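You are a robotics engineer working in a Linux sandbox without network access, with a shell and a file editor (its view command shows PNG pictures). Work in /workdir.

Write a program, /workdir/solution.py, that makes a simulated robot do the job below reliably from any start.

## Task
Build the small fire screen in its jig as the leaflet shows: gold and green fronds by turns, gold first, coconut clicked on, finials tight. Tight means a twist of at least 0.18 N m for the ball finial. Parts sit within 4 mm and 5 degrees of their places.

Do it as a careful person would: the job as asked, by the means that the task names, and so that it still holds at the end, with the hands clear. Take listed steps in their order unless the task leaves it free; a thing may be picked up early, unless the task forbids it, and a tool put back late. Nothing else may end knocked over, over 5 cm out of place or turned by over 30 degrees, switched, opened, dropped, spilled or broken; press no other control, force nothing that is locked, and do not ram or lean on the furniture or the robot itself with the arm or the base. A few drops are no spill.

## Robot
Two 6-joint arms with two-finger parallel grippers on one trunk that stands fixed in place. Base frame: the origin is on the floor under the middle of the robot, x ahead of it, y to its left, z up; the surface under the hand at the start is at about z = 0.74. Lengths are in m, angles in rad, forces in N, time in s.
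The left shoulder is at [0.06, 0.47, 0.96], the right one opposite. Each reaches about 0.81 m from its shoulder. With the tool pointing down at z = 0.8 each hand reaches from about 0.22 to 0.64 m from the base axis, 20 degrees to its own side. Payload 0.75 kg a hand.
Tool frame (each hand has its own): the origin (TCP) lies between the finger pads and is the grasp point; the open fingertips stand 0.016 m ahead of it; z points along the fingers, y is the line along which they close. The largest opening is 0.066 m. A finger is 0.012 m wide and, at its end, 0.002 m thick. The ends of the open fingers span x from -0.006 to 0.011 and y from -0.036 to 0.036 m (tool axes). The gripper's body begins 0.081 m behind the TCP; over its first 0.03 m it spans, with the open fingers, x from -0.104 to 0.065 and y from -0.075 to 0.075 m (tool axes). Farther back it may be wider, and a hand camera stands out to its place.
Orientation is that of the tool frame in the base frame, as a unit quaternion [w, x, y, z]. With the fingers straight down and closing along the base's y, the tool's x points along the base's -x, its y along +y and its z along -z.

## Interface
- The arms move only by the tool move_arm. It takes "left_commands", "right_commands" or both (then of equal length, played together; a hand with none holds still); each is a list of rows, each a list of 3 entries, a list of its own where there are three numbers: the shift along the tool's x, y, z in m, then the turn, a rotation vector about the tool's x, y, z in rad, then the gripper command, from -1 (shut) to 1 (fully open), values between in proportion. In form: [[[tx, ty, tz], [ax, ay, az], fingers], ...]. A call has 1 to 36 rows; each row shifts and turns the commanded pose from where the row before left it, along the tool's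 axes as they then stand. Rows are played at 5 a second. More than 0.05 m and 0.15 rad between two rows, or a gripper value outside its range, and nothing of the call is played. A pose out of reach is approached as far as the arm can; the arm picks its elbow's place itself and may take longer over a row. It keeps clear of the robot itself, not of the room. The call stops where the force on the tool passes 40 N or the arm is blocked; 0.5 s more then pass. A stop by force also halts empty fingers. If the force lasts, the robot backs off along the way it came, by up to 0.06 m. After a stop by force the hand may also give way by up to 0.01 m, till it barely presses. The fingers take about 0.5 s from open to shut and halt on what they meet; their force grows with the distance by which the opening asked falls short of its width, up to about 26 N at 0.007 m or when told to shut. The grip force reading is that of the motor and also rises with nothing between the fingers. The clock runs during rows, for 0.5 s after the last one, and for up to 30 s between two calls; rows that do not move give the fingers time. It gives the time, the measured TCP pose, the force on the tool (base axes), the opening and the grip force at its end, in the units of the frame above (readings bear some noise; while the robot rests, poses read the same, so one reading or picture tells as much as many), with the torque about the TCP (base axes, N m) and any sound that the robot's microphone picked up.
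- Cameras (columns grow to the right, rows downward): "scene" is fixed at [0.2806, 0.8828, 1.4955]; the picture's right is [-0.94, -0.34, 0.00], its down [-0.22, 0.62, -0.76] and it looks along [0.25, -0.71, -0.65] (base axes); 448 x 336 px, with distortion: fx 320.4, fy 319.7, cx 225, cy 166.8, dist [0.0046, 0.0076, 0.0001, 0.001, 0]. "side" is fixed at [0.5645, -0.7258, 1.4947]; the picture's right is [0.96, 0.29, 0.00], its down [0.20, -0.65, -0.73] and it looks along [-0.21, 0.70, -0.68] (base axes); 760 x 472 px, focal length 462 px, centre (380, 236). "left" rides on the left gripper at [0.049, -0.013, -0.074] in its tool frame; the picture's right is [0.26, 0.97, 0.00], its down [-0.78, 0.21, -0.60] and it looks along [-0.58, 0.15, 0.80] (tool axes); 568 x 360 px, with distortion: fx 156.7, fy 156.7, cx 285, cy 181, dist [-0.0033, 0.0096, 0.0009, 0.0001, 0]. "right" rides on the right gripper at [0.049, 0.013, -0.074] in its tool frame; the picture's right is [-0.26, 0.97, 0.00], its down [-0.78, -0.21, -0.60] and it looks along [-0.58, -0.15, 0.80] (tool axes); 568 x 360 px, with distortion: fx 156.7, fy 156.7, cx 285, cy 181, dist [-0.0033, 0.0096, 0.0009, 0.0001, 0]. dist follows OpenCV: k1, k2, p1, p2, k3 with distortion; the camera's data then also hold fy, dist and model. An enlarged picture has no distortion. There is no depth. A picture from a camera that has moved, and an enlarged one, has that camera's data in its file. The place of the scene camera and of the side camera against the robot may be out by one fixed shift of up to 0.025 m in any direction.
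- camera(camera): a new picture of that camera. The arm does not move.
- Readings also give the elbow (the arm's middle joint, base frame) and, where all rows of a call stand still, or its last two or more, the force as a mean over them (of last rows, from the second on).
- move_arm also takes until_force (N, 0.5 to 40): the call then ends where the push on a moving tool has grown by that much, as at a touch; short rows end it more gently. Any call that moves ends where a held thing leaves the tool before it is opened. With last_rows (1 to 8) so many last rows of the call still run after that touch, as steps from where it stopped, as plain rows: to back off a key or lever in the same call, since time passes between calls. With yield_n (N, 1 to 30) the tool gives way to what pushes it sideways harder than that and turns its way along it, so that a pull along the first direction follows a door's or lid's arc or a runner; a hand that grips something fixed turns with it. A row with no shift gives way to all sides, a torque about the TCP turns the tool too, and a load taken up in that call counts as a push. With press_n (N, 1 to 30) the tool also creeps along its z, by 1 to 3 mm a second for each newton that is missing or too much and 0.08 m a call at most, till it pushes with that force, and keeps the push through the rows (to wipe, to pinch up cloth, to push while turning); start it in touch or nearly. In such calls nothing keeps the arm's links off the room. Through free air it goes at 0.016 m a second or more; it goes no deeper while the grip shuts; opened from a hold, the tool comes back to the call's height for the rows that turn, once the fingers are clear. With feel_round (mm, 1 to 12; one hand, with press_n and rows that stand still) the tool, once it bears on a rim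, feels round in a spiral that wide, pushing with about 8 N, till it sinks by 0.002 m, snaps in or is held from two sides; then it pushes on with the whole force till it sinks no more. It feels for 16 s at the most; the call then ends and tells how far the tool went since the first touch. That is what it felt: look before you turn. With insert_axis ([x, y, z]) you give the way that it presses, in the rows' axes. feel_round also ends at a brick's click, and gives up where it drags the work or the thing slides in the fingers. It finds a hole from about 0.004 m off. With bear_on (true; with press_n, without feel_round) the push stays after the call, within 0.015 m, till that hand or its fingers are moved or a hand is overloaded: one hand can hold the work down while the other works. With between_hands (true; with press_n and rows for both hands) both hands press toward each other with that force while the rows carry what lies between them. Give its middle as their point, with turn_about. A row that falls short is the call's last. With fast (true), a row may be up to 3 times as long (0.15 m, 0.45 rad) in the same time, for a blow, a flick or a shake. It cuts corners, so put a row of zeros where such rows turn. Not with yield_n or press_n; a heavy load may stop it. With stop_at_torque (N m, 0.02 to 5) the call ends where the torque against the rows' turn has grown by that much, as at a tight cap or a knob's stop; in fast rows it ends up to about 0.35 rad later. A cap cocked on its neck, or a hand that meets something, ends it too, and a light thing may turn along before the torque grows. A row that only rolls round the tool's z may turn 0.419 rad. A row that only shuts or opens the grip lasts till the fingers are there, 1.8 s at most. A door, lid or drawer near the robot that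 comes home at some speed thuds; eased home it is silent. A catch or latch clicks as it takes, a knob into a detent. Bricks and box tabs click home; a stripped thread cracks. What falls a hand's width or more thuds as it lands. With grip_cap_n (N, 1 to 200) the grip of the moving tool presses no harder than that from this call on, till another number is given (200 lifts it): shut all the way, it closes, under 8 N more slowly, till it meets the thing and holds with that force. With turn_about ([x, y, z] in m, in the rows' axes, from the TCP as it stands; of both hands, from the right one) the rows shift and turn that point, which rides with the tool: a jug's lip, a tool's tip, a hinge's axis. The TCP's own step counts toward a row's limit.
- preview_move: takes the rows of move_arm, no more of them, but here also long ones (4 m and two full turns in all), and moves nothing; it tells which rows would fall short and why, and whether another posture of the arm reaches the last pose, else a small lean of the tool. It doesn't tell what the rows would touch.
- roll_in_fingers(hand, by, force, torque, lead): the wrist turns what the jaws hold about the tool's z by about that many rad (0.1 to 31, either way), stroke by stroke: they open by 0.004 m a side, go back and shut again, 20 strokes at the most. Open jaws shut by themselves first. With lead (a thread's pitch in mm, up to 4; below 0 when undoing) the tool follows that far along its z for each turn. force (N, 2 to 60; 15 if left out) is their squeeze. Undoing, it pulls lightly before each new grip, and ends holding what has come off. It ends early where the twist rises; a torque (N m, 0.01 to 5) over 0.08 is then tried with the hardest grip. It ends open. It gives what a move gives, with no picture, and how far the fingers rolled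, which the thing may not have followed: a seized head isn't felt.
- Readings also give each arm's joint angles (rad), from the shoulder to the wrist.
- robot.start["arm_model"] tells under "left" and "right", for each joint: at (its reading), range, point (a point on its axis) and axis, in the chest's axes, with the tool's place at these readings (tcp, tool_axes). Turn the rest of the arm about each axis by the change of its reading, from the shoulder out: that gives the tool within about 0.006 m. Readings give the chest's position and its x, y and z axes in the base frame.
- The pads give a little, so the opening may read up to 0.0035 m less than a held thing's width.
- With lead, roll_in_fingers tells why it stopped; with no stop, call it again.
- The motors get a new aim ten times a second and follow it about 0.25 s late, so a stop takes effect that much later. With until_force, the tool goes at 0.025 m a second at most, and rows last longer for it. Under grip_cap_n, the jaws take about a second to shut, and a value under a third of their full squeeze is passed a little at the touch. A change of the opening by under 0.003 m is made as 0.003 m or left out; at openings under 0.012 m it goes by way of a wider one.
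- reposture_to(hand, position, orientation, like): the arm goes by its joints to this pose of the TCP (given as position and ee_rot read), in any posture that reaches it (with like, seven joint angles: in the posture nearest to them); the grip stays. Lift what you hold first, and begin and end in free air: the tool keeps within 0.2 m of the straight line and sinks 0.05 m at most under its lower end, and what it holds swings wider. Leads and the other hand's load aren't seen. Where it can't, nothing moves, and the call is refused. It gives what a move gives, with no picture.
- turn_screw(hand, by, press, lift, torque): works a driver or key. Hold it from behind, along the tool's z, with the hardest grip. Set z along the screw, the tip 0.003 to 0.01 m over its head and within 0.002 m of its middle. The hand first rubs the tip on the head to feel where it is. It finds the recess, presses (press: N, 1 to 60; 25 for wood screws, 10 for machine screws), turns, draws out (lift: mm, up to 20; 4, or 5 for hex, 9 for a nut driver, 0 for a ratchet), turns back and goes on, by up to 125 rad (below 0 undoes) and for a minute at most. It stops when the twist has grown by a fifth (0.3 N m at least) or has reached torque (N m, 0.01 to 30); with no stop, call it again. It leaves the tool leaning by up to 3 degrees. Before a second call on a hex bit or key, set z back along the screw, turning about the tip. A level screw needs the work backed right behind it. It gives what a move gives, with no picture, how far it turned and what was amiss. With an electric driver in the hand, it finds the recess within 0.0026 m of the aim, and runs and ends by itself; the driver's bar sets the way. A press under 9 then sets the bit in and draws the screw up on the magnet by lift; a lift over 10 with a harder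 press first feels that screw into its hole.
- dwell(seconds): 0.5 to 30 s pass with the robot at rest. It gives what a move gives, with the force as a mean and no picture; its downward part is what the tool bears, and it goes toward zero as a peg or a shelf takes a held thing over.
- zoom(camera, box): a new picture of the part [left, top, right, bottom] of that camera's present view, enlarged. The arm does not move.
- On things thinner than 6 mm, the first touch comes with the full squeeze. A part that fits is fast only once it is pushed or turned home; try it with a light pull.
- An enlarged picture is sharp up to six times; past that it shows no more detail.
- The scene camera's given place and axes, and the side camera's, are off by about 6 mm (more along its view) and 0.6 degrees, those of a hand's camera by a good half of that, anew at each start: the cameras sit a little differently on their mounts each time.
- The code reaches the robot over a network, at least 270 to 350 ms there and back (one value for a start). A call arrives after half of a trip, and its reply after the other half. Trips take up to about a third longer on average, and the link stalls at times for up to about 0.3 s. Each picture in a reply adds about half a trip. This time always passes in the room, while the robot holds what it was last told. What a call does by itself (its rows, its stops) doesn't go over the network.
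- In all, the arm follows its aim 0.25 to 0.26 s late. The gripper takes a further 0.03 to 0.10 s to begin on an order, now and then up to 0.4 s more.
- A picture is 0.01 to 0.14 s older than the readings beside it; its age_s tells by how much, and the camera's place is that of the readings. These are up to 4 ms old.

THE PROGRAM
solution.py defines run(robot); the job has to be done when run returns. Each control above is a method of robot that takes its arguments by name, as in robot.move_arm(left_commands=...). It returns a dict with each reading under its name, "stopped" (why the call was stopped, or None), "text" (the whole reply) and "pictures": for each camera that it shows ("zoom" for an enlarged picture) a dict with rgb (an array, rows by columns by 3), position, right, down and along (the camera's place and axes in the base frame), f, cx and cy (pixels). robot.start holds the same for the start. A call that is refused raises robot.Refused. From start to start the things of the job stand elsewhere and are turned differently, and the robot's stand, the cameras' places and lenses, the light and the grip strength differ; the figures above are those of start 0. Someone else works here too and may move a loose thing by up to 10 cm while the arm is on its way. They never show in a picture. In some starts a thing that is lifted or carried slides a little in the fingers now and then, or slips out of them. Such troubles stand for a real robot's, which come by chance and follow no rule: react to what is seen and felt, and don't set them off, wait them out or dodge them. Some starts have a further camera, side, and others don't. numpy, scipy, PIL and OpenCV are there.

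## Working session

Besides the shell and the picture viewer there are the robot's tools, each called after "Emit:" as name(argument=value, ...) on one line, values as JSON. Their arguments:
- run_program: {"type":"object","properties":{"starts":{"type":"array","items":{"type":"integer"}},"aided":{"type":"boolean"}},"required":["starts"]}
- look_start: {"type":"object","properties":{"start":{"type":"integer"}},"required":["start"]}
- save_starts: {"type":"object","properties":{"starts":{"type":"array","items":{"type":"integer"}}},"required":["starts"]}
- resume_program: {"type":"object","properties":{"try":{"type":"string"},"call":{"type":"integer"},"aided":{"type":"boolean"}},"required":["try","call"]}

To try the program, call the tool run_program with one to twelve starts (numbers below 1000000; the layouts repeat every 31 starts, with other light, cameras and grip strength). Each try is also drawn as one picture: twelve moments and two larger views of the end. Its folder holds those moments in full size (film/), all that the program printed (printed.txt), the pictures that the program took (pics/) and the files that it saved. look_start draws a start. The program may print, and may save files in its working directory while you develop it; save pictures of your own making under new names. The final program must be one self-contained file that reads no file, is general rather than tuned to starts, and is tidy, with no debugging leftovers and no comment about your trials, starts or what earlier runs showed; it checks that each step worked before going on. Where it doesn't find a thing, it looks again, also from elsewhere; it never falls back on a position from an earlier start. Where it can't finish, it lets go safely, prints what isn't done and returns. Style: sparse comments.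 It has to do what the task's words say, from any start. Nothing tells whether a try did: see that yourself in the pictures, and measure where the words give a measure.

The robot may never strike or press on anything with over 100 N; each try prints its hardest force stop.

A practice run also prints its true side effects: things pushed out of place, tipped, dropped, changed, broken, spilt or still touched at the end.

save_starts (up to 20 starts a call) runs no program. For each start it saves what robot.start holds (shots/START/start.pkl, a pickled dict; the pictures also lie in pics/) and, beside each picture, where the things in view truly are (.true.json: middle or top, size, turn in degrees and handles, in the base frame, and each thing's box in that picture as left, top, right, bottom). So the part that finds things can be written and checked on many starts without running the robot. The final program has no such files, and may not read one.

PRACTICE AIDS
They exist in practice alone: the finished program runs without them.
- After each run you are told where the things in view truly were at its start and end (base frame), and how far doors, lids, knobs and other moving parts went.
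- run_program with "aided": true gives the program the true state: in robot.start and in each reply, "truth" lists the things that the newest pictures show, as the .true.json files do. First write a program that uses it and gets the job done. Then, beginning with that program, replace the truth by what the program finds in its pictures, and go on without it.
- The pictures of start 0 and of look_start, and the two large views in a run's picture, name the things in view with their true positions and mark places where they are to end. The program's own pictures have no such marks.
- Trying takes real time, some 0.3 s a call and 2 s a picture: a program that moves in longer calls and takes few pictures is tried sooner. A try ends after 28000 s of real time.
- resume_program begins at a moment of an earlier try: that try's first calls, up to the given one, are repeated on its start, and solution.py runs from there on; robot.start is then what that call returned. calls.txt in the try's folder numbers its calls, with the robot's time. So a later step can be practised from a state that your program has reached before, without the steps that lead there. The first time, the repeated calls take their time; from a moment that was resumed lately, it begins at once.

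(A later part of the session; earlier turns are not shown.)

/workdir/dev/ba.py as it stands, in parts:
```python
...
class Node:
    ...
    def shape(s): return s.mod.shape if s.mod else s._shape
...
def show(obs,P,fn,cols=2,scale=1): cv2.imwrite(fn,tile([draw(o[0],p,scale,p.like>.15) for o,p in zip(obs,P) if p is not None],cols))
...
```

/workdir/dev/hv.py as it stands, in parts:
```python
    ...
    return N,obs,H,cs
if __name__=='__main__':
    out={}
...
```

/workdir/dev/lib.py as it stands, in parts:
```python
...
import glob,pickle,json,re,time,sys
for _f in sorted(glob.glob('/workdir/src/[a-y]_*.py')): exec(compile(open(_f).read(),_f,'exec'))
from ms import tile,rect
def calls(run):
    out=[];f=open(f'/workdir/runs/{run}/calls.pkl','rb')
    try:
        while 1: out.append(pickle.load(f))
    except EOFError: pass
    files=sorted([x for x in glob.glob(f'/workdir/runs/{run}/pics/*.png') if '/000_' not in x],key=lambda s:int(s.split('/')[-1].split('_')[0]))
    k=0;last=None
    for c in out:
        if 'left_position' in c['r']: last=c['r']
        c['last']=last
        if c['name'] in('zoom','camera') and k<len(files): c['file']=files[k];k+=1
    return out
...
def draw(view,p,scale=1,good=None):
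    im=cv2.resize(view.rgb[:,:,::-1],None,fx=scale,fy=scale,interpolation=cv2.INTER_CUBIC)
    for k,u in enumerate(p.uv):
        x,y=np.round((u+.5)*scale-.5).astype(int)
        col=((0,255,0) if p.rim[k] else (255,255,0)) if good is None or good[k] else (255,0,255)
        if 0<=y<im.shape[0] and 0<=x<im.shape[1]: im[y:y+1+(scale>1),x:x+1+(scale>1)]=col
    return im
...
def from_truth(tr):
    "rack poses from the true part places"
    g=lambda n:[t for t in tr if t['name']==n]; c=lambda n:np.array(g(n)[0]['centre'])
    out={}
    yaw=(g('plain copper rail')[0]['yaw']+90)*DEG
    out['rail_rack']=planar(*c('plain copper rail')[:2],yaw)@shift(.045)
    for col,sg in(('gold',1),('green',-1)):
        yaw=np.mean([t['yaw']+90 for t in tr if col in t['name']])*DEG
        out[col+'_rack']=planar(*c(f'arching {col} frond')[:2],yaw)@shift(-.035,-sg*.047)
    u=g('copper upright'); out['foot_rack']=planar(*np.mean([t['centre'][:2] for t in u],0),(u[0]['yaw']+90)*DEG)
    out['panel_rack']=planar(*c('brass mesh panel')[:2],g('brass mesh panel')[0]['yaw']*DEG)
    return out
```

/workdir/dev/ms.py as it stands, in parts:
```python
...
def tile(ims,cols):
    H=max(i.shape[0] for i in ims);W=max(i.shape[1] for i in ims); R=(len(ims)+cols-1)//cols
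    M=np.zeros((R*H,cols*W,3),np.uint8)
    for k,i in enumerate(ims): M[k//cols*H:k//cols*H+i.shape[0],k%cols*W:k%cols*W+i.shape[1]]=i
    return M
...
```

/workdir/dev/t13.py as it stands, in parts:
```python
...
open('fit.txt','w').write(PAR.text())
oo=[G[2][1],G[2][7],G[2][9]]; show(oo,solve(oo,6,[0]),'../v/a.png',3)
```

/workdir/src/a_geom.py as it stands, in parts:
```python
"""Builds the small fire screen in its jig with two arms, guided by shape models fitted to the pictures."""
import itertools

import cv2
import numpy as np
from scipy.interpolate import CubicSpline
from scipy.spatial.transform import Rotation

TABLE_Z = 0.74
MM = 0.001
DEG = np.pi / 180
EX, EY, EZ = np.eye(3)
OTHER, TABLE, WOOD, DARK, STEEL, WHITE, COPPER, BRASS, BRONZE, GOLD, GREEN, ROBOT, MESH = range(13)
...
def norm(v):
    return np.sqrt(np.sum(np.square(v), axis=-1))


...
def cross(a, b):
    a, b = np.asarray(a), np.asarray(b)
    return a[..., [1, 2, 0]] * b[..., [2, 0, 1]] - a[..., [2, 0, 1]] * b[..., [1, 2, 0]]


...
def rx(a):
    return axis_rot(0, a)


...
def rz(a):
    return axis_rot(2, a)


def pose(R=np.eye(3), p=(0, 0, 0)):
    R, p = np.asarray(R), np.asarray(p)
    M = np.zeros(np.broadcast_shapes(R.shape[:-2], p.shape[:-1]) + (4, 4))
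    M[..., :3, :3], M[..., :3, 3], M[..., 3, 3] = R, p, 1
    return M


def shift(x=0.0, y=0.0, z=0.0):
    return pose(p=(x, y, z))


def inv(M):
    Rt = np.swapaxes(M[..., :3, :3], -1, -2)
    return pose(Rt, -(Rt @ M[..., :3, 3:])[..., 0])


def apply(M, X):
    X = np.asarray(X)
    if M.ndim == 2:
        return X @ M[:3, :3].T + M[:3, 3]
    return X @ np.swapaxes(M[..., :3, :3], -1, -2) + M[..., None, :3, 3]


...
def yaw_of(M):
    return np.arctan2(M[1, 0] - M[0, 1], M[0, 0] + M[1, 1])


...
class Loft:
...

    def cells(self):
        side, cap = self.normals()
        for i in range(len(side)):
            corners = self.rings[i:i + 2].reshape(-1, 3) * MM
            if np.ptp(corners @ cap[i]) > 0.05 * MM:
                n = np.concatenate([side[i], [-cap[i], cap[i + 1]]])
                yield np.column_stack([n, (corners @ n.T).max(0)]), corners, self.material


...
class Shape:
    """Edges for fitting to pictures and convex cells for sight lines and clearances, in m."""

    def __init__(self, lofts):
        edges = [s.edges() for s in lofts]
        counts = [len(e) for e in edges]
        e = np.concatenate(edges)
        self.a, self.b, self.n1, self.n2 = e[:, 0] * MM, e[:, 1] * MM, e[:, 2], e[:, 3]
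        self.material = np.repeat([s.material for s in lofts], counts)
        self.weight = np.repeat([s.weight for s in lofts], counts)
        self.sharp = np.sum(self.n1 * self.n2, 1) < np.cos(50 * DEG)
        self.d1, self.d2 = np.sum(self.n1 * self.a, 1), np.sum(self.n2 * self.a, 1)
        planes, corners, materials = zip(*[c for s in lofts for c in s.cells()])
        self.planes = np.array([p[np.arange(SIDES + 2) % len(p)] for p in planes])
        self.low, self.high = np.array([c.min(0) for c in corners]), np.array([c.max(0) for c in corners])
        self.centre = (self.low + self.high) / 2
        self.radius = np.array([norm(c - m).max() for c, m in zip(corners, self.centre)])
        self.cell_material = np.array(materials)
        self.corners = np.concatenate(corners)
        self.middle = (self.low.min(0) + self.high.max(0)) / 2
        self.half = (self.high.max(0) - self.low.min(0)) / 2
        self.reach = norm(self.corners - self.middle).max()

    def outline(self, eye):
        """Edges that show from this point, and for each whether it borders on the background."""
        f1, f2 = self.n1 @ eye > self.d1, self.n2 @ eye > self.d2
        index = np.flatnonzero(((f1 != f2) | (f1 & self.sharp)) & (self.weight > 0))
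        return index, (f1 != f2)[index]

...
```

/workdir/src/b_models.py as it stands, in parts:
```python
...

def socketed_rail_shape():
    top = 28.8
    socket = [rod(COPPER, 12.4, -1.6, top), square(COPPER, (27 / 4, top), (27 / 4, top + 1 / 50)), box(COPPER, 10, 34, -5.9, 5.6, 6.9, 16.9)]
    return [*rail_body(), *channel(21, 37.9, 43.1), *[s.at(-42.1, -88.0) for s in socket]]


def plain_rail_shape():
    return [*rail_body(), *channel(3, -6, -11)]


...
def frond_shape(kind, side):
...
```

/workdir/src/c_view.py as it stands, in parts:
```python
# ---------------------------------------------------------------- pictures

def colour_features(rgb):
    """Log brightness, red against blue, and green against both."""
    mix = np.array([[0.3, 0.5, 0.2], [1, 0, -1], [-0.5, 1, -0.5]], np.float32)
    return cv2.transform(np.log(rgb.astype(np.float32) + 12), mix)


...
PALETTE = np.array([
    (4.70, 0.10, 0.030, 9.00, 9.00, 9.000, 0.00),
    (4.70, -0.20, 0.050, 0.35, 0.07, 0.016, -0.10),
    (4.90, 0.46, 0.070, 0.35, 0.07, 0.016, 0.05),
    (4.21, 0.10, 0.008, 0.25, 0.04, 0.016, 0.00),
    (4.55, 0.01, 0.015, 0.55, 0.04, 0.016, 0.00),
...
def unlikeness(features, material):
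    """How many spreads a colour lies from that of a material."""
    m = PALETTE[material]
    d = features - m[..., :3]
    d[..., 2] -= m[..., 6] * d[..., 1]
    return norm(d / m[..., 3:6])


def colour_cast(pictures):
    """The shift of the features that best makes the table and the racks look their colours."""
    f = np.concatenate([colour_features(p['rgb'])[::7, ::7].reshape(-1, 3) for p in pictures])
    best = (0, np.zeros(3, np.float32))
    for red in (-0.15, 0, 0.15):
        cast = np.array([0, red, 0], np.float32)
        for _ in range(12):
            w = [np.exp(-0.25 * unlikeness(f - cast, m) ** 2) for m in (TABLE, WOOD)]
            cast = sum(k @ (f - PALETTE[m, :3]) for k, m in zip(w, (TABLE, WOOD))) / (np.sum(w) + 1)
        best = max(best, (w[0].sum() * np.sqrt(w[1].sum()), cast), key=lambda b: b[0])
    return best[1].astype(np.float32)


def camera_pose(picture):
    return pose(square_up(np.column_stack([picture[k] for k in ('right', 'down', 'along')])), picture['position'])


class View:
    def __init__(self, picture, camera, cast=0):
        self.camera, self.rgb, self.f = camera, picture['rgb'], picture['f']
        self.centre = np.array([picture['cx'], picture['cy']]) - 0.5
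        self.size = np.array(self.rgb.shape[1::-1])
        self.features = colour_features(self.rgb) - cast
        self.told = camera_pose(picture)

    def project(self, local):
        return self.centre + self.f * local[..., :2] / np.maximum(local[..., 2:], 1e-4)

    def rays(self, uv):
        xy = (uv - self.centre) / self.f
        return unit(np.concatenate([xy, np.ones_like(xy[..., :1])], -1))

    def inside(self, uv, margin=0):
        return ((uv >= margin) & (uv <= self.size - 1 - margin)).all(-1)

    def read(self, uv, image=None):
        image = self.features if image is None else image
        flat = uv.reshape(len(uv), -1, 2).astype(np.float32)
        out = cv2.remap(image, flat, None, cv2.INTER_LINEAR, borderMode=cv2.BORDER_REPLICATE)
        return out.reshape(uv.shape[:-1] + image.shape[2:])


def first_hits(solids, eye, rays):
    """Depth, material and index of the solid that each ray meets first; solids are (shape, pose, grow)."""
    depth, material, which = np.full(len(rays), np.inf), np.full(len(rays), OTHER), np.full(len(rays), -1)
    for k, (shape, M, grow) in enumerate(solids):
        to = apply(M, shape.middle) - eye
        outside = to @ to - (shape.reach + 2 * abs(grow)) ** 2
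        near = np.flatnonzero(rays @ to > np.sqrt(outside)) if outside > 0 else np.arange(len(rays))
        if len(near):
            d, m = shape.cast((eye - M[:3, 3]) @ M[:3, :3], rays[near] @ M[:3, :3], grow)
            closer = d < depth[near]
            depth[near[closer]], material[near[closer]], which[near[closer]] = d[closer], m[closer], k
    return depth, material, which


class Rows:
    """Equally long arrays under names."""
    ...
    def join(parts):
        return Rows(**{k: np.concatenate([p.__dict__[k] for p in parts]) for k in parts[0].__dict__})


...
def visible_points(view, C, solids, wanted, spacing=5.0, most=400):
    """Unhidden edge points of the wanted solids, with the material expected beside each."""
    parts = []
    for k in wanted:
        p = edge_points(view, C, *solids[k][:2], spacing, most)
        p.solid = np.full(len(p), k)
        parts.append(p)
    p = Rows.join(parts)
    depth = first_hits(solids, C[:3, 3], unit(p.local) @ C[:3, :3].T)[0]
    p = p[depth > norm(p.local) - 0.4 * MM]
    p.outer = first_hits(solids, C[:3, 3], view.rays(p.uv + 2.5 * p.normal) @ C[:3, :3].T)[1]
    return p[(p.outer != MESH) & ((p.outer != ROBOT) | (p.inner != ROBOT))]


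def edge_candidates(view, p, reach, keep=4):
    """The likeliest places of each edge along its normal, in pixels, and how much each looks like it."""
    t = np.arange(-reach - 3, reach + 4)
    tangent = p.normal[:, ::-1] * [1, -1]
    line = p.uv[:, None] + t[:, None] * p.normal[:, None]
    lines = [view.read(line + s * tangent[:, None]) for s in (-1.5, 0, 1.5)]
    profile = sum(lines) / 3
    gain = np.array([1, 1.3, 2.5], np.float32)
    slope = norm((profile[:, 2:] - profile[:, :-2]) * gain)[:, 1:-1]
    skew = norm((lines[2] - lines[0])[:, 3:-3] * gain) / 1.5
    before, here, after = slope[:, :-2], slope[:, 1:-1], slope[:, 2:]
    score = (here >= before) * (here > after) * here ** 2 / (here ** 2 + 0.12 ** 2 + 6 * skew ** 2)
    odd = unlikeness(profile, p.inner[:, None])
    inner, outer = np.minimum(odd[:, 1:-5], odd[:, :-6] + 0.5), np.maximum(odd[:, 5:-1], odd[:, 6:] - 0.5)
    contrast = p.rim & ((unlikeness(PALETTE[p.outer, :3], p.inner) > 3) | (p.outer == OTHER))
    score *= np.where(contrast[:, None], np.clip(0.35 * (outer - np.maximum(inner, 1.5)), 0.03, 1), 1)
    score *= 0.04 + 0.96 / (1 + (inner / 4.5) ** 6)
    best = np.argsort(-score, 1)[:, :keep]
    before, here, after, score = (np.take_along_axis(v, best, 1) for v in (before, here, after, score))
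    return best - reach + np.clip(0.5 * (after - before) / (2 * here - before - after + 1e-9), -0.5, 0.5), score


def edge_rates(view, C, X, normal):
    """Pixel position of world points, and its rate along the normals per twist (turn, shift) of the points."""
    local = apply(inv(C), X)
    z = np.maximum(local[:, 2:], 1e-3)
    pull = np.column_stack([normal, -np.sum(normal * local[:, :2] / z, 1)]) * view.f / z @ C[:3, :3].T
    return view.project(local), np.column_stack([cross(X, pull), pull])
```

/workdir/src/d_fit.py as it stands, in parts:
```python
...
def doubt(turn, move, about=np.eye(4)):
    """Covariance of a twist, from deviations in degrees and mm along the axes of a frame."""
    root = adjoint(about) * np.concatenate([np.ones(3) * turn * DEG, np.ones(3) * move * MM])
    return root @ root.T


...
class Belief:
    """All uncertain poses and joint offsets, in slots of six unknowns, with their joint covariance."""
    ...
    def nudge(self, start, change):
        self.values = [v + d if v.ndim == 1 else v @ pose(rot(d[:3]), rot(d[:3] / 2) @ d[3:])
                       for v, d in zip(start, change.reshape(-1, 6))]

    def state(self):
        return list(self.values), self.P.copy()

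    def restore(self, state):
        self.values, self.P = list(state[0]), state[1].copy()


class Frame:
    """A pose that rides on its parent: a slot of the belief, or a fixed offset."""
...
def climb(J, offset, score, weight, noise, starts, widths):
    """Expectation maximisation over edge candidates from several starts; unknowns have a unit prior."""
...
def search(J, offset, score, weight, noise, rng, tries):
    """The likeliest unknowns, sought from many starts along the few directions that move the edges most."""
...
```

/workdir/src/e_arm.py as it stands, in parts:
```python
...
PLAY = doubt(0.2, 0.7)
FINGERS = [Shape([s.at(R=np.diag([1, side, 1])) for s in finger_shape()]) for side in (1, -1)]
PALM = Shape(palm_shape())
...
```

```bash
cd /workdir; python - <<'EOF'
import re
s=open('src/a_geom.py').read()
s=s.replace("""from scipy.spatial.transform import Rotation
""","""from scipy.spatial import ConvexHull
from scipy.spatial.transform import Rotation
""").replace("import itertools\n","import itertools\nfrom functools import cached_property\n")
s=s.replace("""    def cells(self):""","""    def facets(self):
        r = self.rings
        r = np.concatenate([0 * r[:1] + r[0].mean(0), r, 0 * r[:1] + r[-1].mean(0)]) * MM
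        nxt = np.roll(r, -1, 1)
        return np.stack([r[:-1], nxt[:-1], r[1:], nxt[:-1], nxt[1:], r[1:]], 2).reshape(-1, 3, 3)

    def cells(self):""")
s=s.replace("""    def __init__(self, lofts):
        edges =""","""    def __init__(self, lofts):
        self.lofts = lofts
        edges =""")
s=s.replace("""    def outline(self, eye):""",'''    def surface(self, count):
        """Points spread over the surface, and their materials."""
        facets = [s.facets() for s in self.lofts]
        f, rng = np.concatenate(facets), np.random.default_rng(0)
        area = np.cumsum(norm(cross(f[:, 1] - f[:, 0], f[:, 2] - f[:, 0])))
        i = np.searchsorted(area, (np.arange(count) + 0.5) / count * area[-1])
        materials = np.repeat([s.material for s in self.lofts], [len(k) for k in facets])
        return np.sum(f[i] * rng.dirichlet(np.ones(3), count)[..., None], 1), materials[i]

    def outline(self, eye):''')
open('src/a_geom.py','w').write(s)

s=open('src/c_view.py').read()
a=s.index('class View:'); b=s.index('    def project')
s=s[:a]+'''class View:
    """A picture, with the frame of its camera and the robot's solids as they then stood."""

    def __init__(self, picture, camera, frame, robot):
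        self.camera, self.frame, self.robot = camera, frame, robot
        self.rgb, self.f, self.cast = picture['rgb'], picture['f'], 0
        self.centre = np.array([picture['cx'], picture['cy']]) - 0.5
        self.size = np.array(self.rgb.shape[1::-1])

    @cached_property
    def pyramid(self):
        levels = [colour_features(self.rgb) - self.cast]
        for _ in range(3):
            levels.append(cv2.pyrDown(levels[-1]))
        return levels

    @cached_property
    def labels(self):
        cell = np.clip((self.pyramid[0] - COLOUR_LOW) / COLOUR_STEP + 0.5, 0, 47).astype(int)
        return COLOUR_LABELS[cell[..., 0], cell[..., 1], cell[..., 2]]

'''+s[b:]
a=s.index('    def read(self, uv'); b=s.index('def first_hits')
s=s[:a]+'''    def read(self, uv, level):
        place = (uv / 2 ** level).astype(np.float32)
        return cv2.remap(self.pyramid[level], place, None, cv2.INTER_LINEAR, borderMode=cv2.BORDER_REPLICATE)


'''+s[b:]
s=s.replace('''def colour_cast(pictures):''','''def likeliest_materials(features):
    cost = [unlikeness(features, m) ** 2 + np.log(PALETTE[m, 3:6].prod()) for m in range(MESH)]
    return np.argmin(cost, 0).astype(np.uint8)


COLOUR_LOW, COLOUR_STEP = np.float32([2.8, -0.6, -0.08]), np.float32([0.06, 0.045, 0.01])
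COLOUR_LABELS = likeliest_materials(np.moveaxis(np.indices((48, 48, 48), np.float32), 0, -1) * COLOUR_STEP + COLOUR_LOW)


def colour_cast(views):''').replace("colour_features(p['rgb'])[::7, ::7].reshape(-1, 3) for p in pictures","colour_features(v.rgb[::7, ::7]).reshape(-1, 3) for v in views")
s=s.replace('''    t = np.arange(-reach - 3, reach + 4)
    tangent = p.normal[:, ::-1] * [1, -1]
    line = p.uv[:, None] + t[:, None] * p.normal[:, None]
    lines = [view.read(line + s * tangent[:, None]) for s in (-1.5, 0, 1.5)]''','''    level = int(np.clip(np.log2(reach / 16), 0, 3))
    pixel = 2 ** level
    reach = min(int(reach / pixel), 40)
    tangent = p.normal[:, ::-1] * [pixel, -pixel]
    line = p.uv[:, None] + pixel * np.arange(-reach - 3, reach + 4)[:, None] * p.normal[:, None]
    lines = [view.read(line + s * tangent[:, None], level) for s in (-1.5, 0, 1.5)]''')
s=s.replace('''    return best - reach + np.clip(0.5 * (after - before) / (2 * here - before - after + 1e-9), -0.5, 0.5), score''','''    fine = np.clip(0.5 * (after - before) / (2 * here - before - after + 1e-9), -0.5, 0.5)
    return pixel * (best - reach + fine), score, np.hypot(p.noise, 0.4 * (pixel - 1))''')
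s=s.replace("in pixels, and how much each looks like it.","in pixels, how much each looks like it, and its noise.")
a=s.index('def edge_rates')
s=s[:a].rstrip()+'\n'
s=s.replace('''    return p[(p.outer != MESH)''','''    z = p.local[:, 2:]
    pull = np.column_stack([p.normal, -np.sum(p.normal * p.local[:, :2] / z, 1)]) * view.f / z @ C[:3, :3].T
    p.rate = np.column_stack([cross(apply(C, p.local), pull), pull])
    p.noise = np.hypot(0.4, 0.2 * MM / p.weight ** 2 * view.f / z[:, 0])
    p.weight = np.minimum(p.span / 10, 1) * np.where(p.rim, 1, 0.5)
    return p[(p.outer != MESH)''').replace("with the material expected beside each.","with the material beside each and its pixels per twist.")
open('src/c_view.py','w').write(s)
EOF
cat > src/f_scene.py <<'EOF'
# ---------------------------------------------------------------- the scene

WORKSPACE = np.array([(0.15, -0.85), (0.9, 0.9)])
TAKEN = MESH + 1


def colour_votes():
    """How much a pixel's label speaks for a material; the second half is for pixels that a known thing accounts for."""
    votes = 2 * np.eye(TAKEN) - 1
    votes[:, OTHER], votes[OTHER], votes[MESH] = -0.3, 0, -0.1
    for a, b, vote in [(COPPER, BRONZE, 0.9), (BRASS, GOLD, 0.6), (BRASS, WOOD, -0.6), (DARK, ROBOT, 0.5),
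                       (DARK, STEEL, 0.5), (STEEL, ROBOT, 0.5), (MESH, BRASS, 1), (WHITE, DARK, 0), (WHITE, STEEL, 0)]:
        votes[a, b] = votes[b, a] = vote
    return np.hstack([votes, np.minimum(votes, -0.1)]).astype(np.float32)


VOTES = colour_votes()


class Body(Frame):
    """A thing in the room; fixtures stand flat on the table and face the robot."""

    def __init__(self, belief, name, shape):
        super().__init__(belief, None, belief.add(np.eye(4), 0), shape=shape)
        self.name, self.found = name, False

    @property
    def known(self):
        return self.found and getattr(self.parent, 'known', True)

    @property
    def middle(self):
        return apply(self.pose, self.shape.middle)

    def resting_poses(self, rng, count):
        return pose(rz(rng.uniform(-0.7, 0.7, count)), TABLE_Z * EZ)

    def looseness(self):
        """Deviations of a first guess at the pose, in degrees and mm along the base axes."""
        return np.array([0, 0, 2.5]), np.array([6, 6, 0])


class Clues:
    """The colour labels of a view, marked where known things hide or account for them."""

    def __init__(self, view, solids):
        self.view, self.C, self.stride = view, view.frame.pose, 3
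        grid = np.moveaxis(np.indices(view.labels[::3, ::3].shape)[::-1], 0, -1) * 3 + 1.0
        self.rays = view.rays(grid) @ self.C[:3, :3].T
        self.depth, self.labels = np.full(grid.shape[:2], np.inf), view.labels.copy()
        self.add(solids)

    def add(self, solids):
        depth, material, _ = (v.reshape(self.depth.shape) for v in first_hits(solids, self.C[:3, 3], self.rays.reshape(-1, 3)))
        self.depth = np.minimum(self.depth, depth)
        alike = ((VOTES[:, :TAKEN] > 0) @ 2 ** np.arange(TAKEN)).astype(np.uint16)[material]
        for axis in (0, 1):
            alike = alike.repeat(3, axis)
            alike = alike | np.roll(alike, 2, axis) | np.roll(alike, -2, axis)
        rows, columns = self.labels.shape
        taken = (alike[:rows, :columns] >> self.view.labels) & 1 > 0
        self.labels[taken] = self.view.labels[taken] + TAKEN

    def votes(self, X, materials):
        local = apply(inv(self.C).astype(np.float32), X)
        uv = self.view.project(local)
        u, v = np.clip(uv + 0.5, 0, self.view.size - 1).astype(int).T
        shown = self.view.inside(uv) & (norm(local) < self.depth[v // 3, u // 3] + 8 * MM)
        return VOTES[materials, self.labels[v, u]] * shown

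    def sightings(self, material, heights, rng):
        """Points at these heights that random free pixels of this colour may show."""
        v, u = np.nonzero((VOTES[material] > 0.55)[self.labels])
        if len(u) == 0:
            return np.zeros((len(heights), 3))
        i = rng.integers(len(u), size=(6, len(heights)))
        rays = self.view.rays(np.stack([u[i], v[i]], -1)) @ self.C[:3, :3].T
        X = self.C[:3, 3] + rays * ((heights - self.C[2, 3]) / np.minimum(rays[..., 2], -1e-3))[..., None]
        return X[np.argmax(in_workspace(X), 0), np.arange(len(heights))]


def in_workspace(X):
    return ((X[..., :2] > WORKSPACE[0]) & (X[..., :2] < WORKSPACE[1])).all(-1)


def as_solids(frames):
    return [(f.shape, f.pose, -0.15 * MM if isinstance(f, Body) else 1.2 * MM) for f in frames]


class Scene:
    def __init__(self):
        self.belief, self.bodies, self.rng = Belief(), [], np.random.default_rng(0)
        self.ground = Frame(self.belief, None, offset=np.eye(4))

    def known(self):
        return [b for b in self.bodies if b.known]

    def family(self, body):
        return [body] + [k for b in self.bodies if b.parent is body and b.found for k in self.family(b)]

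    def edges(self, view, bodies, most=150):
        """For each body in view, its visible edge points and its twist against the camera per error."""
        solids = [(b.shape, b.pose, -0.15 * MM) for b in bodies]
        solids += as_solids([f for f in self.known() + view.robot if f not in bodies])
        p, camera = visible_points(view, view.frame.pose, solids, range(len(bodies)), 4, most), view.frame.rates()
        return [(b, p[p.solid == k], b.rates() - camera) for k, b in enumerate(bodies) if np.sum(p.solid == k) > 2]

    def fit(self, views, bodies, tries=24):
        """Aligns the bodies' edges with the pictures; tells the share of each outline that was found, and its length."""
        belief, start, modes = self.belief, self.belief.values, None
        shrink, widest, matches = 1.0, np.inf, {b: (0.0, 0.0) for b in bodies}
        while widest > 6:
            seen = [(view, *e) for view in views for e in self.edges(view, bodies)]
            if not seen:
                belief.values = start
                return matches
            if modes is None:
                modes = belief.modes(np.concatenate([rates for *_, rates in seen]))
                z = np.zeros(modes.shape[1])
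            widest = 0
            for view, _, p, rates in seen:
                p.J = p.rate @ (rates @ modes)
                reach = 2.5 * shrink * np.percentile(norm(p.J), 80)
                p.offset, p.score, p.noise = edge_candidates(view, p, np.hypot(reach, 3 + 2 * np.median(p.noise)))
                widest = max(widest, reach)
            p = Rows.join([p for _, _, p, _ in seen])
            data = p.J, p.offset + (p.J @ z)[:, None], p.score, p.weight, p.noise
            if shrink == 1:
                z = search(*data, self.rng, tries)
            z, H, like = climb(*data, z[None], [min(0.04, 0.25 * shrink) * k * norm(p.J) for k in (2, 1, 0.5, 0)])
            belief.nudge(start, modes @ z)
            shrink /= 4
        belief.P += modes @ (np.linalg.inv(H) - np.eye(len(z))) @ modes.T
        for k, body in enumerate(bodies):
            rim = (p.solid == k) & p.rim
            if rim.any():
                matches[body] = np.average(like[rim] > 0.1, weights=p.span[rim]), p.span[rim].sum()
        self.last = seen, like  #dev
        return matches

    def guesses(self, body, clues, count=3):
        """The poses of a body, with what rides on it, that best agree with the colours seen."""
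        rng, home = self.rng, inv(body.pose)
        samples = [(k, *k.shape.surface(80 if k is body else 80 // len(self.family(body)))) for k in self.family(body)]
        points = np.concatenate([apply(home @ k.pose, X) for k, X, _ in samples])
        materials = np.concatenate([m for *_, m in samples])

        def merit(M):
            X, m = apply(M, points).reshape(-1, 3).astype(np.float32), np.tile(materials, len(M))
            return sum(c.votes(X, m) for c in clues).reshape(len(M), -1).mean(1) - 9 * ~in_workspace(M[:, :3, 3])

        M = body.resting_poses(rng, 1500)
        pick, source = rng.integers(len(points), size=len(M)), rng.integers(len(clues), size=len(M))
        X = (M[:, :3, :3] @ points[pick, :, None])[..., 0] + M[:, :3, 3]
        for k, material in itertools.product(range(len(clues)), set(materials)):
            i = (source == k) & (materials[pick] == material)
            M[i, :2, 3] += (clues[k].sightings(material, X[i, 2], rng) - X[i])[:, :2]
        score, (turn, move) = merit(M), body.looseness()
        for keep, step in zip(np.geomspace(60, 8, 14).astype(int), np.geomspace(2, 0.25, 14)):
            best = np.argsort(-score)[:keep]
            M, score, n = M[best], score[best], 240 // keep
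            middle = apply(M, body.shape.middle[None])
            R = Rotation.from_rotvec(rng.normal(size=(keep * n, 3)) * turn * DEG * step).as_matrix().reshape(keep, n, 3, 3)
            trial = pose(R, middle + rng.normal(size=(keep, n, 3)) * move * MM * step) @ pose(p=-middle) @ M[:, None]
            s = merit(trial.reshape(-1, 4, 4)).reshape(keep, n)
            better = s.max(1) > score
            M[better], score[better] = trial[np.arange(keep), s.argmax(1)][better], s.max(1)[better]
            X = apply(M, points[::8])
            twins = norm(X[:, None] - X).mean(-1) < 0.15 * body.shape.reach
            score[(twins & (score > score[:, None])).any(1)] = -np.inf
        return [(M[i], score[i]) for i in np.argsort(-score)[:count] if score[i] > 0]

    def suppose(self, body, M, scale=1.0):
        turn, move = body.looseness()
        body.put(self.ground, M, doubt(scale * turn, scale * move, pose(M[:3, :3].T, body.shape.middle)))
        body.found = True


def overall(matches):
    share, length = np.array(list(matches.values())).T
    return share @ length / (length.sum() + 1e-9), length.sum()
EOF
cat > dev/s1.py <<'EOF'
from lib import *
np.set_printoptions(suppress=True,linewidth=200,precision=2)
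SH={n:Shape(eval(n+'_shape()')) for n in 'jig rail_rack gold_rack green_rack foot_rack panel_rack socketed_rail plain_rail upright panel foot trunk finial coconut'.split()}
for k in range(4):
    for c,sg in(('gold',1),('green',-1)): SH[f'{c}{k}']=Shape(frond_shape(k,sg))
def load(run):
    cs=calls(run); S=Scene(); B=S.belief; st=cs[0]['r']; arms={n:Arm(B,n,st) for n in('left','right')}
    cams={c:Frame(B,None,B.add(camera_pose(p),doubt(.6,14))) for c,p in st['pictures'].items() if c not in arms}
    N={}
    def add(n,sh=None,parent=None,M=None,cov=0):
        b=N[n]=Body(B,n,SH[sh or n]); S.bodies.append(b)
        if parent: b.put(N[parent],M,cov); b.found=True
    for n in 'rail_rack jig green_rack gold_rack foot_rack panel_rack'.split(): add(n)
    add('socketed_rail',None,'rail_rack',shift(.045,0,.035),doubt(.1,.3)); add('plain_rail',None,'rail_rack',shift(-.045,0,.035),doubt(.1,.3))
    for k,(x,y) in enumerate(UPRIGHT_PEGS): add(f'u{k}','upright','foot_rack',shift(x*MM,y*MM,.018),doubt(.1,.3))
    add('panel',None,'panel_rack',shift(0,0,.018),doubt((1.5,.05,.3),(1,1,.2)))
    for c,sg in(('gold',1),('green',-1)):
        for k,(x,z) in enumerate(FROND_POSTS): add(f'{c}{k}',None,c+'_rack',pose(rx(-sg*2.5*DEG),(x*MM,0,z*MM+.0004)),doubt(.4,.3))
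    V=[]
    for c in cs[1:19]:
        if 'left_position' in c['r']:
            for a in arms.values(): a.read(c['r'])
        if 'file' in c:
            p=dict(c['r']['pictures']['zoom']); p['rgb']=np.ascontiguousarray(cv2.imread(c['file'])[:,:,::-1]); n=c['kw']['camera']
            if n in arms: arms[n].pictured=True
            V.append(View(p,n,arms[n].camera if n in arms else cams[n],arms['left'].solids+arms['right'].solids))
    for n in set(v.camera for v in V):
        cast=colour_cast([v for v in V if v.camera==n])
        for v in V:
            if v.camera==n: v.cast=cast
    V.sort(key=lambda v:v.camera in arms)
    return S,N,arms,V,cs
LC=np.array([(255,0,255),(160,110,60),(120,180,220),(50,50,50),(130,130,130),(255,255,255),(40,80,200),(0,255,255),(30,50,110),(0,160,255),(0,200,0),(0,0,0),(0,100,100)],np.uint8)
def labimg(l): return np.where((l>=TAKEN)[...,None],LC[l%TAKEN]//4+96,LC[l%TAKEN]).astype(np.uint8)
def overlay(S,v,bodies=None,scale=1):
    e=S.edges(v,bodies or S.known())
    return draw(v,Rows.join([p for _,p,_ in e]),scale) if e else cv2.resize(v.rgb[:,:,::-1],None,fx=scale,fy=scale)
def survey(S,N,arms,V,verbose=True):
    B=S.belief; reg=[]; fixtures=S.bodies[:6]; pr=print if verbose else lambda *a:0
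    for v in V+V:
        if v in reg: continue
        if S.known():
            st=B.state(); sh,L=overall(S.fit([v],S.known(),60)); pr('  reg',v.camera,round(sh,2),round(L))
            if sh<.55 or L<200: B.restore(st); continue
            reg.append(v)
        else: reg=[v]
        if all(b.found for b in fixtures): continue
        clues=[Clues(u,as_solids(S.known()+u.robot)) for u in reg]
        for b in fixtures:
            if b.found: continue
            for M,sc in S.guesses(b,clues,1):
                st=B.state(); S.suppose(b,M); m=S.fit(reg,S.family(b)); sh,L=overall(m); pr('  ',b.name,round(sc,2),round(sh,2),round(L),np.array(m[b]),b.pose[:2,3]*1e3,round(yaw_of(b.pose)/DEG,1))
                if sh<.6 or L<300 or sc<.2: B.restore(st); b.found=False
                else:
                    for c in clues: c.add(as_solids(S.family(b)))
    return reg
if __name__=='__main__':
  for s in sys.argv[1:]:
    t=time.time(); S,N,arms,V,cs=load('007_start'+s); print(s,'load',time.time()-t,{v.camera:v.cast for v in V})
    cv2.imwrite('../v/l.png',tile([labimg(v.labels) for v in V[:6]],3))
    reg=survey(S,N,arms,V,len(sys.argv)<4)
    T=from_truth(cs[0]['r']['truth']); print(len(reg),round(time.time()-t,1),{k:((N[k].pose[:2,3]-M[:2,3])*1e3).round().tolist() if N[k].found else None for k,M in T.items()},N['jig'].pose[:2,3]*1e3)
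    cv2.imwrite('../v/a.png',tile([overlay(S,v) for v in V[2:8]],3))
EOF
cd dev; rm -f ../v/*; python s1.py 31 41
```

```text
31 load 0.2393195629119873 {'scene': array([-0.13,  0.04,  0.01], dtype=float32), 'side': array([0.03, 0.01, 0.  ], dtype=float32), 'left': array([-0.04,  0.04,  0.02], dtype=float32), 'right': array([-0.06,  0.04,  0.  ], dtype=float32)}
   rail_rack 0.12 0.12 1541 [  0.14 261.7 ] [530.95 550.29] -30.6
   jig 0.56 0.58 631 [  0.58 630.9 ] [530.57 128.09] 0.0
   green_rack 0.36 0.7 476 [  0.84 244.  ] [ 547.18 -111.17] -2.9
   gold_rack 0.6 0.78 1248 [  0.7  616.18] [468.64 374.03] -1.7
   foot_rack 0.2 0.62 220 [ 0.18 68.  ] [ 547.73 -301.64] -30.8
   panel_rack 0.42 0.96 576 [  0.96 104.  ] [540.37 622.14] 0.3
  reg side 0.83 2772
   jig 1.3 0.77 1572 [   0.77 1572.05] [536.58 143.26] 0.3
   foot_rack 0.75 0.89 1297 [  0.86 809.13] [ 575.1  -336.24] -4.1
  reg left 0.83 3570
   rail_rack 0.27 0.86 3258 [  0.84 880.89] [345.93 128.76] 0.4
  reg right 0.86 4522
  reg left 0.76 3064
  reg right 0.78 2454
  reg left 0.81 2725
  reg right 0.68 1575
  reg left 0.82 2725
  reg right 0.8 1938
  reg left 0.77 4004
  reg right 0.8 3411
12 2.8 {'rail_rack': [-1.0, 24.0], 'gold_rack': [-5.0, 25.0], 'green_rack': [3.0, 28.0], 'foot_rack': [7.0, 27.0], 'panel_rack': [-9.0, 25.0]} [534.14 137.41]
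41 load 0.25104403495788574 {'scene': array([-0.06, -0.  , -0.01], dtype=float32), 'side': array([-0.11, -0.01, -0.01], dtype=float32), 'left': array([-0.11, -0.08, -0.  ], dtype=float32), 'right': array([0.  , 0.03, 0.  ], dtype=float32)}
   rail_rack 0.23 0.12 440 [  0.15 132.  ] [566.59 887.98] -25.5
   jig 0.73 0.8 492 [  0.8  492.05] [605.88 111.83] 0.7
   green_rack 0.16 0.65 372 [  0.55 124.  ] [ 580.59 -148.1 ] -0.2
   gold_rack 0.28 0.22 436 [  0.31 272.  ] [651.69 818.46] -20.4
   foot_rack 0.44 0.17 308 [  0.22 232.  ] [741.01 869.38] 10.8
   panel_rack 0.66 0.28 200 [  0.3 108. ] [623.53 824.67] 14.2
  reg side 0.84 281
   rail_rack 0.19 0.36 1017 [  0.65 384.59] [437.4 289.2] -0.1
   green_rack 0.67 0.75 1304 [  0.76 544.39] [ 585.64 -149.7 ] 0.5
   gold_rack 0.5 0.59 824 [  0.72 547.88] [567.34 341.75] -0.5
   foot_rack 0.66 0.68 1080 [  0.64 604.08] [ 640.68 -378.87] -8.8
   panel_rack 1.2 0.92 1723 [  0.91 784.01] [579.88 600.62] -6.6
  reg left 0.82 1837
   rail_rack 0.31 0.86 2289 [  0.84 568.64] [434.02 116.73] 0.3
   gold_rack 0.96 0.65 1884 [   0.76 1100.2 ] [565.62 351.62] 0.3
  reg right 0.84 3160
  reg left 0.75 3650
  reg right 0.8 2743
  reg left 0.74 2648
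  reg right 0.77 1776
  reg left 0.78 3152
  reg right 0.81 2751
  reg left 0.77 3892
  reg right 0.75 3200
12 3.5 {'rail_rack': [14.0, 4.0], 'gold_rack': [-49.0, 8.0], 'green_rack': [13.0, 4.0], 'foot_rack': [14.0, 3.0], 'panel_rack': [13.0, 1.0]} [598.71 113.66]
```

View /workdir/v/l.png

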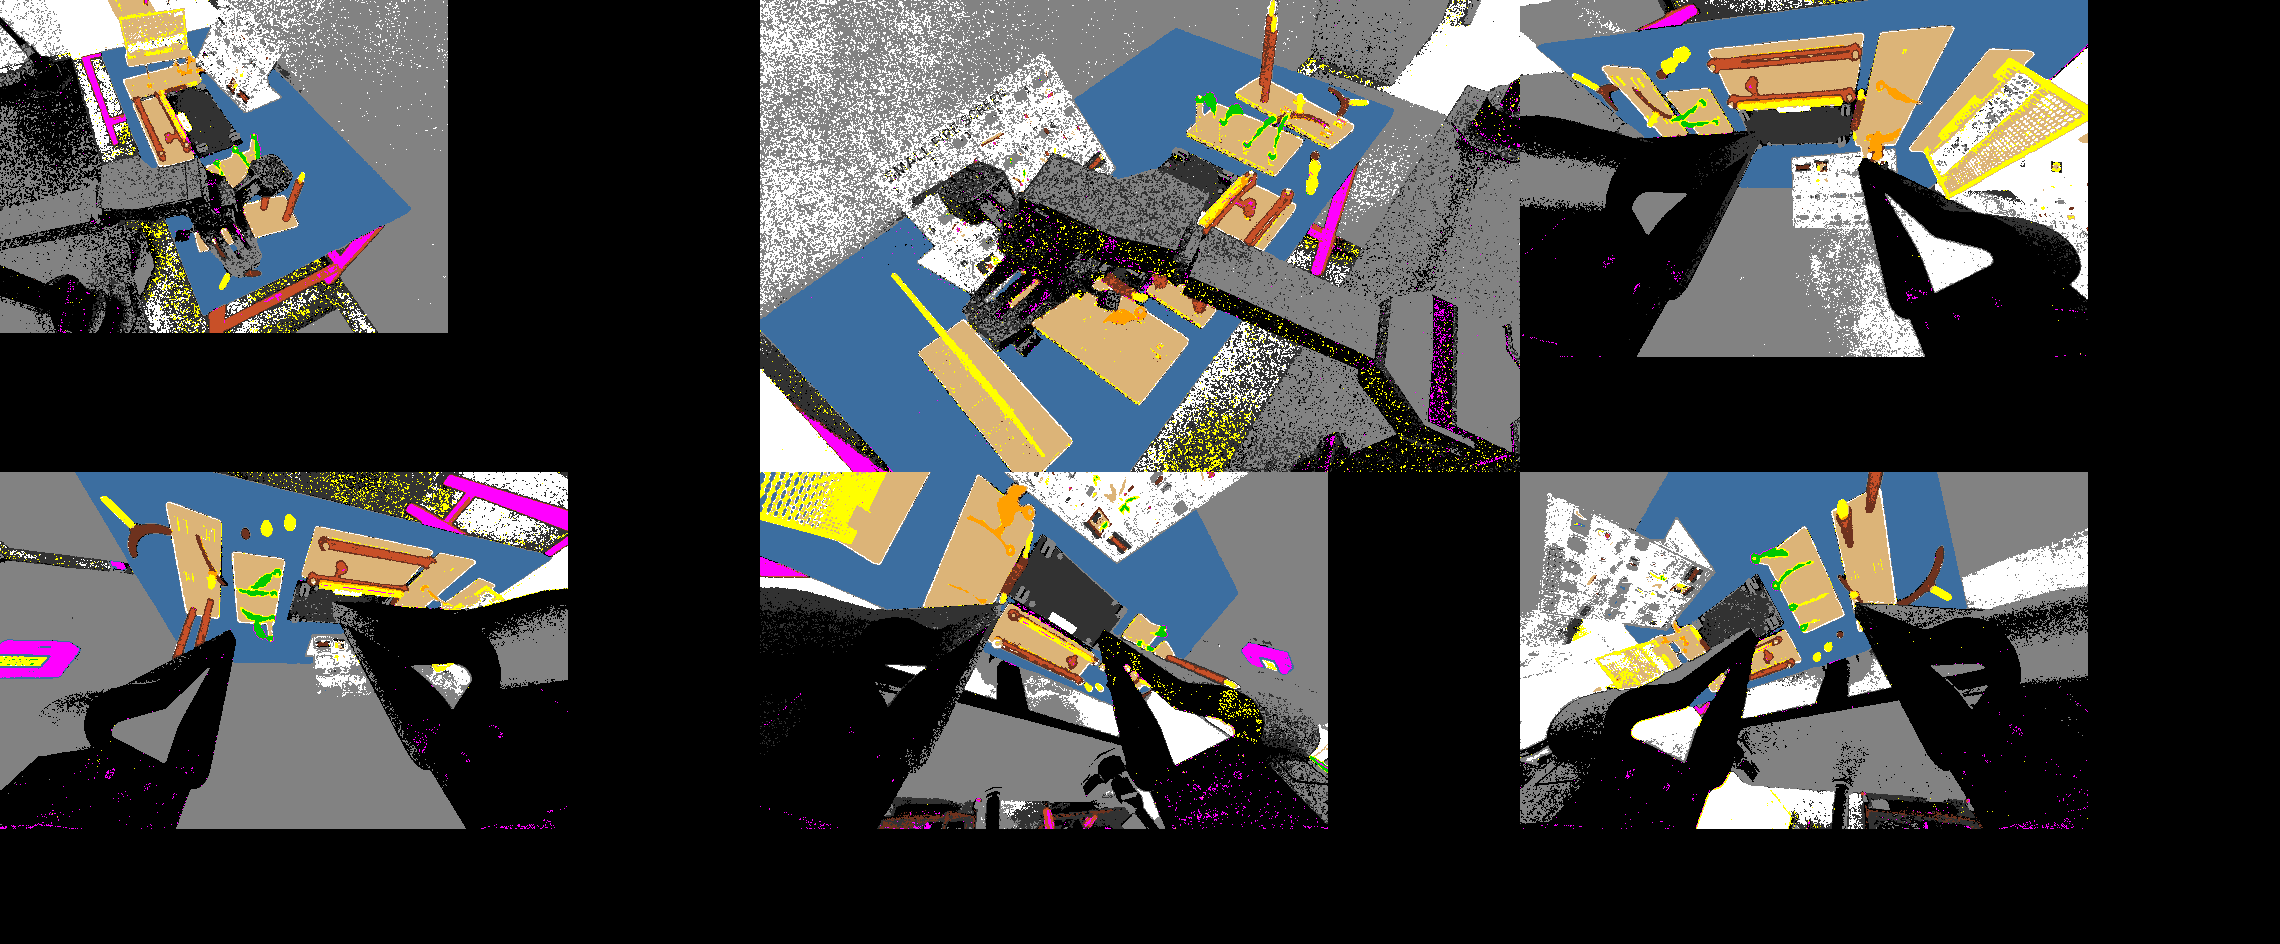

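```bash
cd /workdir; python - <<'EOF'
s=open('src/f_scene.py').read()
s=s.replace('''    def votes(self, X, materials):''','''    def votes(self, X, materials, table):''').replace("return VOTES[materials, self.labels[v, u]] * shown","return table[materials, self.labels[v, u]] * shown")
s=s.replace("c.votes(X, m) for","c.votes(X, m, table) for")
s=s.replace('''        materials = np.concatenate([m for *_, m in samples])
''','''        materials = np.concatenate([m for *_, m in samples])
        table = np.where(VOTES[materials].max(0) > 0.8, np.maximum(VOTES, 0), VOTES)
''')
s=s.replace("def fit(self, views, bodies, tries=24):","def fit(self, views, bodies, tries=24, shrink=1.0):").replace("shrink, widest, matches = 1.0, np.inf,","widest, matches = np.inf,")
s=s.replace('''        body.found = True

''','''        body.found = True

    def try_pose(self, body, M, views):
        """Fits a body from a guess, and leaves the belief as it was."""
        state = self.belief.state()
        self.suppose(body, M)
        match, M = overall(self.fit(views, self.family(body))), body.pose
        self.belief.restore(state)
        body.found = False
        return *match, M

    def find_fixture(self, body, clues, least):
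        views = [c.view for c in clues]
        trials = [self.try_pose(body, M, views) for M, _ in self.guesses(body, clues, 2)]
        share, length, M = max(trials, key=lambda t: (t[0] - 0.4) * t[1], default=(0, 0, None))
        note('fixture', body.name, [np.round(t[:2], 2) for t in trials])  #dev
        if share > least and length > 450:
            self.suppose(body, M, 10)
            self.fit(views, self.family(body), shrink=0.03)
            for c in clues:
                c.add(as_solids(self.family(body)))

    def register(self, views, landmarks):
        """Calibrates arms and cameras on the landmarks, view by view; returns the views that agree."""
        agreed = []
        for view in views + views:
            if view in agreed:
                continue
            if self.known():
                state = self.belief.state()
                share, length = overall(self.fit([view], self.known(), 60))
                note('register', view.camera, round(share, 2), round(length))  #dev
                if share < 0.55 or length < 250:
                    self.belief.restore(state)
                    continue
            agreed = agreed + [view] if self.known() else [view]
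            for body in landmarks:
                if not body.found:
                    self.find_fixture(body, self.clues(agreed), 0.65)
        return agreed

    def clues(self, views):
        return [Clues(view, as_solids(self.known() + view.robot)) for view in views]

''')
s=s.replace("if score[i] > 0]","if score[i] > max(0, 0.6 * score.max())]")
open('src/f_scene.py','w').write(s)
s=open('dev/lib.py').read()
s=s.replace("for _f in sorted","NOTE=[print]\ndef note(*a): NOTE[0](*a)\nfor _f in sorted")
open('dev/lib.py','w').write(s)
s=open('dev/s1.py').read()
a=s.index('def survey'); b=s.index("if __name__")
s=s[:a]+'''def survey(S,N,arms,V,verbose=True):
    NOTE[0]=print if verbose else lambda *a:0
    for n,k in(('left',0),('right',5)):
        for v in [v for v in V if v.camera==n][:3]: note('fingers',overall(S.fit([v],v.robot[k:k+2])),S.belief.values[arms[n].mount][:3,3]*1e3)
    reg=S.register(V,S.bodies[:2]); clues=S.clues(V)
    for b in S.bodies[2:6]: S.find_fixture(b,clues,.55)
    return reg
'''+s[b:]
s=s.replace("; print(s,'load',time.time()-t,{v.camera:v.cast for v in V})","").replace("    cv2.imwrite('../v/l.png',tile([labimg(v.labels) for v in V[:6]],3))\n","")
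open('dev/s1.py','w').write(s)
EOF
cd dev; python s1.py 41; python s1.py 31 32 33 34 35 36 37 38 39 40 42
```

```text
fingers (np.float64(0.9357798165116152), np.float64(436.0)) [ 45.9  -16.28 -74.94]
fingers (np.float64(0.8348623853191861), np.float64(436.0)) [ 45.71 -16.01 -75.52]
fingers (np.float64(0.853211009172355), np.float64(436.0)) [ 45.8  -16.13 -75.39]
fingers (np.float64(0.8165137614660172), np.float64(436.0)) [ 47.13  13.45 -75.42]
fingers (np.float64(0.7837837837820185), np.float64(444.0)) [ 47.16  13.52 -75.52]
fingers (np.float64(0.9099099099078606), np.float64(444.0)) [ 47.18  13.54 -75.53]
fixture rail_rack [array([  0.11, 384.  ]), array([  0.1, 504. ])]
fixture jig [array([  0.83, 487.39]), array([  0.74, 498.01])]
register side 0.72 325
fixture rail_rack [array([  0.38, 900.2 ]), array([  0.33, 927.63])]
register left 0.62 597
fixture rail_rack [array([   0.85, 2418.67]), array([   0.26, 2656.27])]
register right 0.85 1482
register left 0.66 1657
register right 0.68 797
register left 0.65 818
register right 0.61 244
register left 0.83 1566
register right 0.87 1077
register left 0.83 1620
register right 0.76 1131
register right 0.64 220
fixture green_rack [array([   0.75, 6472.56]), array([   0.72, 6496.92])]
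fixture gold_rack [array([   0.65, 6851.14])]
fixture foot_rack [array([   0.84, 5522.74])]
fixture panel_rack [array([   0.9 , 4349.79]), array([   0.57, 4748.33])]
11 7.5 {'rail_rack': [2.0, -2.0], 'gold_rack': [-60.0, 2.0], 'green_rack': [2.0, -1.0], 'foot_rack': [2.0, -2.0], 'panel_rack': [2.0, -5.0]} [588.43 108.37]
12 6.3 {'rail_rack': [1.0, 7.0], 'gold_rack': [-1.0, 6.0], 'green_rack': [3.0, 8.0], 'foot_rack': [5.0, 5.0], 'panel_rack': [-2.0, 5.0]} [536.16 118.61]
12 7.6 {'rail_rack': [2.0, 2.0], 'gold_rack': [1.0, 2.0], 'green_rack': [3.0, 4.0], 'foot_rack': [3.0, 3.0], 'panel_rack': [0.0, 0.0]} [586.35  13.1 ]
12 6.8 {'rail_rack': [1.0, 13.0], 'gold_rack': [-0.0, 12.0], 'green_rack': [0.0, 17.0], 'foot_rack': [1.0, 15.0], 'panel_rack': [0.0, 12.0]} [532.99  30.64]
6 6.1 {'rail_rack': [-3.0, -2.0], 'gold_rack': [-2.0, -4.0], 'green_rack': [-3.0, -1.0], 'foot_rack': [-3.0, -3.0], 'panel_rack': [-1.0, -7.0]} [533.06 117.38]
9 6.0 {'rail_rack': [2.0, 6.0], 'gold_rack': [1.0, 5.0], 'green_rack': [5.0, 6.0], 'foot_rack': [4.0, 4.0], 'panel_rack': [2.0, 3.0]} [591.53  65.83]
11 5.7 {'rail_rack': [8.0, -5.0], 'gold_rack': [10.0, -6.0], 'green_rack': [6.0, -5.0], 'foot_rack': [4.0, -7.0], 'panel_rack': [11.0, -5.0]} [543.11 105.07]
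12 5.6 {'rail_rack': [2.0, -0.0], 'gold_rack': [3.0, -1.0], 'green_rack': [2.0, 0.0], 'foot_rack': [1.0, -1.0], 'panel_rack': [2.0, -3.0]} [537.38 109.59]
11 5.9 {'rail_rack': [5.0, 1.0], 'gold_rack': [3.0, 2.0], 'green_rack': [5.0, 2.0], 'foot_rack': [6.0, 2.0], 'panel_rack': [2.0, -0.0]} [539.14 162.16]
11 10.3 {'rail_rack': [-5.0, 2.0], 'gold_rack': None, 'green_rack': None, 'foot_rack': [-4.0, 3.0], 'panel_rack': [-6.0, -2.0]} [0. 0.]
9 5.2 {'rail_rack': [1.0, 0.0], 'gold_rack': [1.0, -1.0], 'green_rack': [1.0, 2.0], 'foot_rack': [1.0, -1.0], 'panel_rack': [0.0, -2.0]} [536.11 210.81]
10 5.3 {'rail_rack': [-2.0, -6.0], 'gold_rack': [-2.0, -7.0], 'green_rack': [-2.0, -5.0], 'foot_rack': [-2.0, -6.0], 'panel_rack': [-3.0, -8.0]} [533.05 104.17]
```

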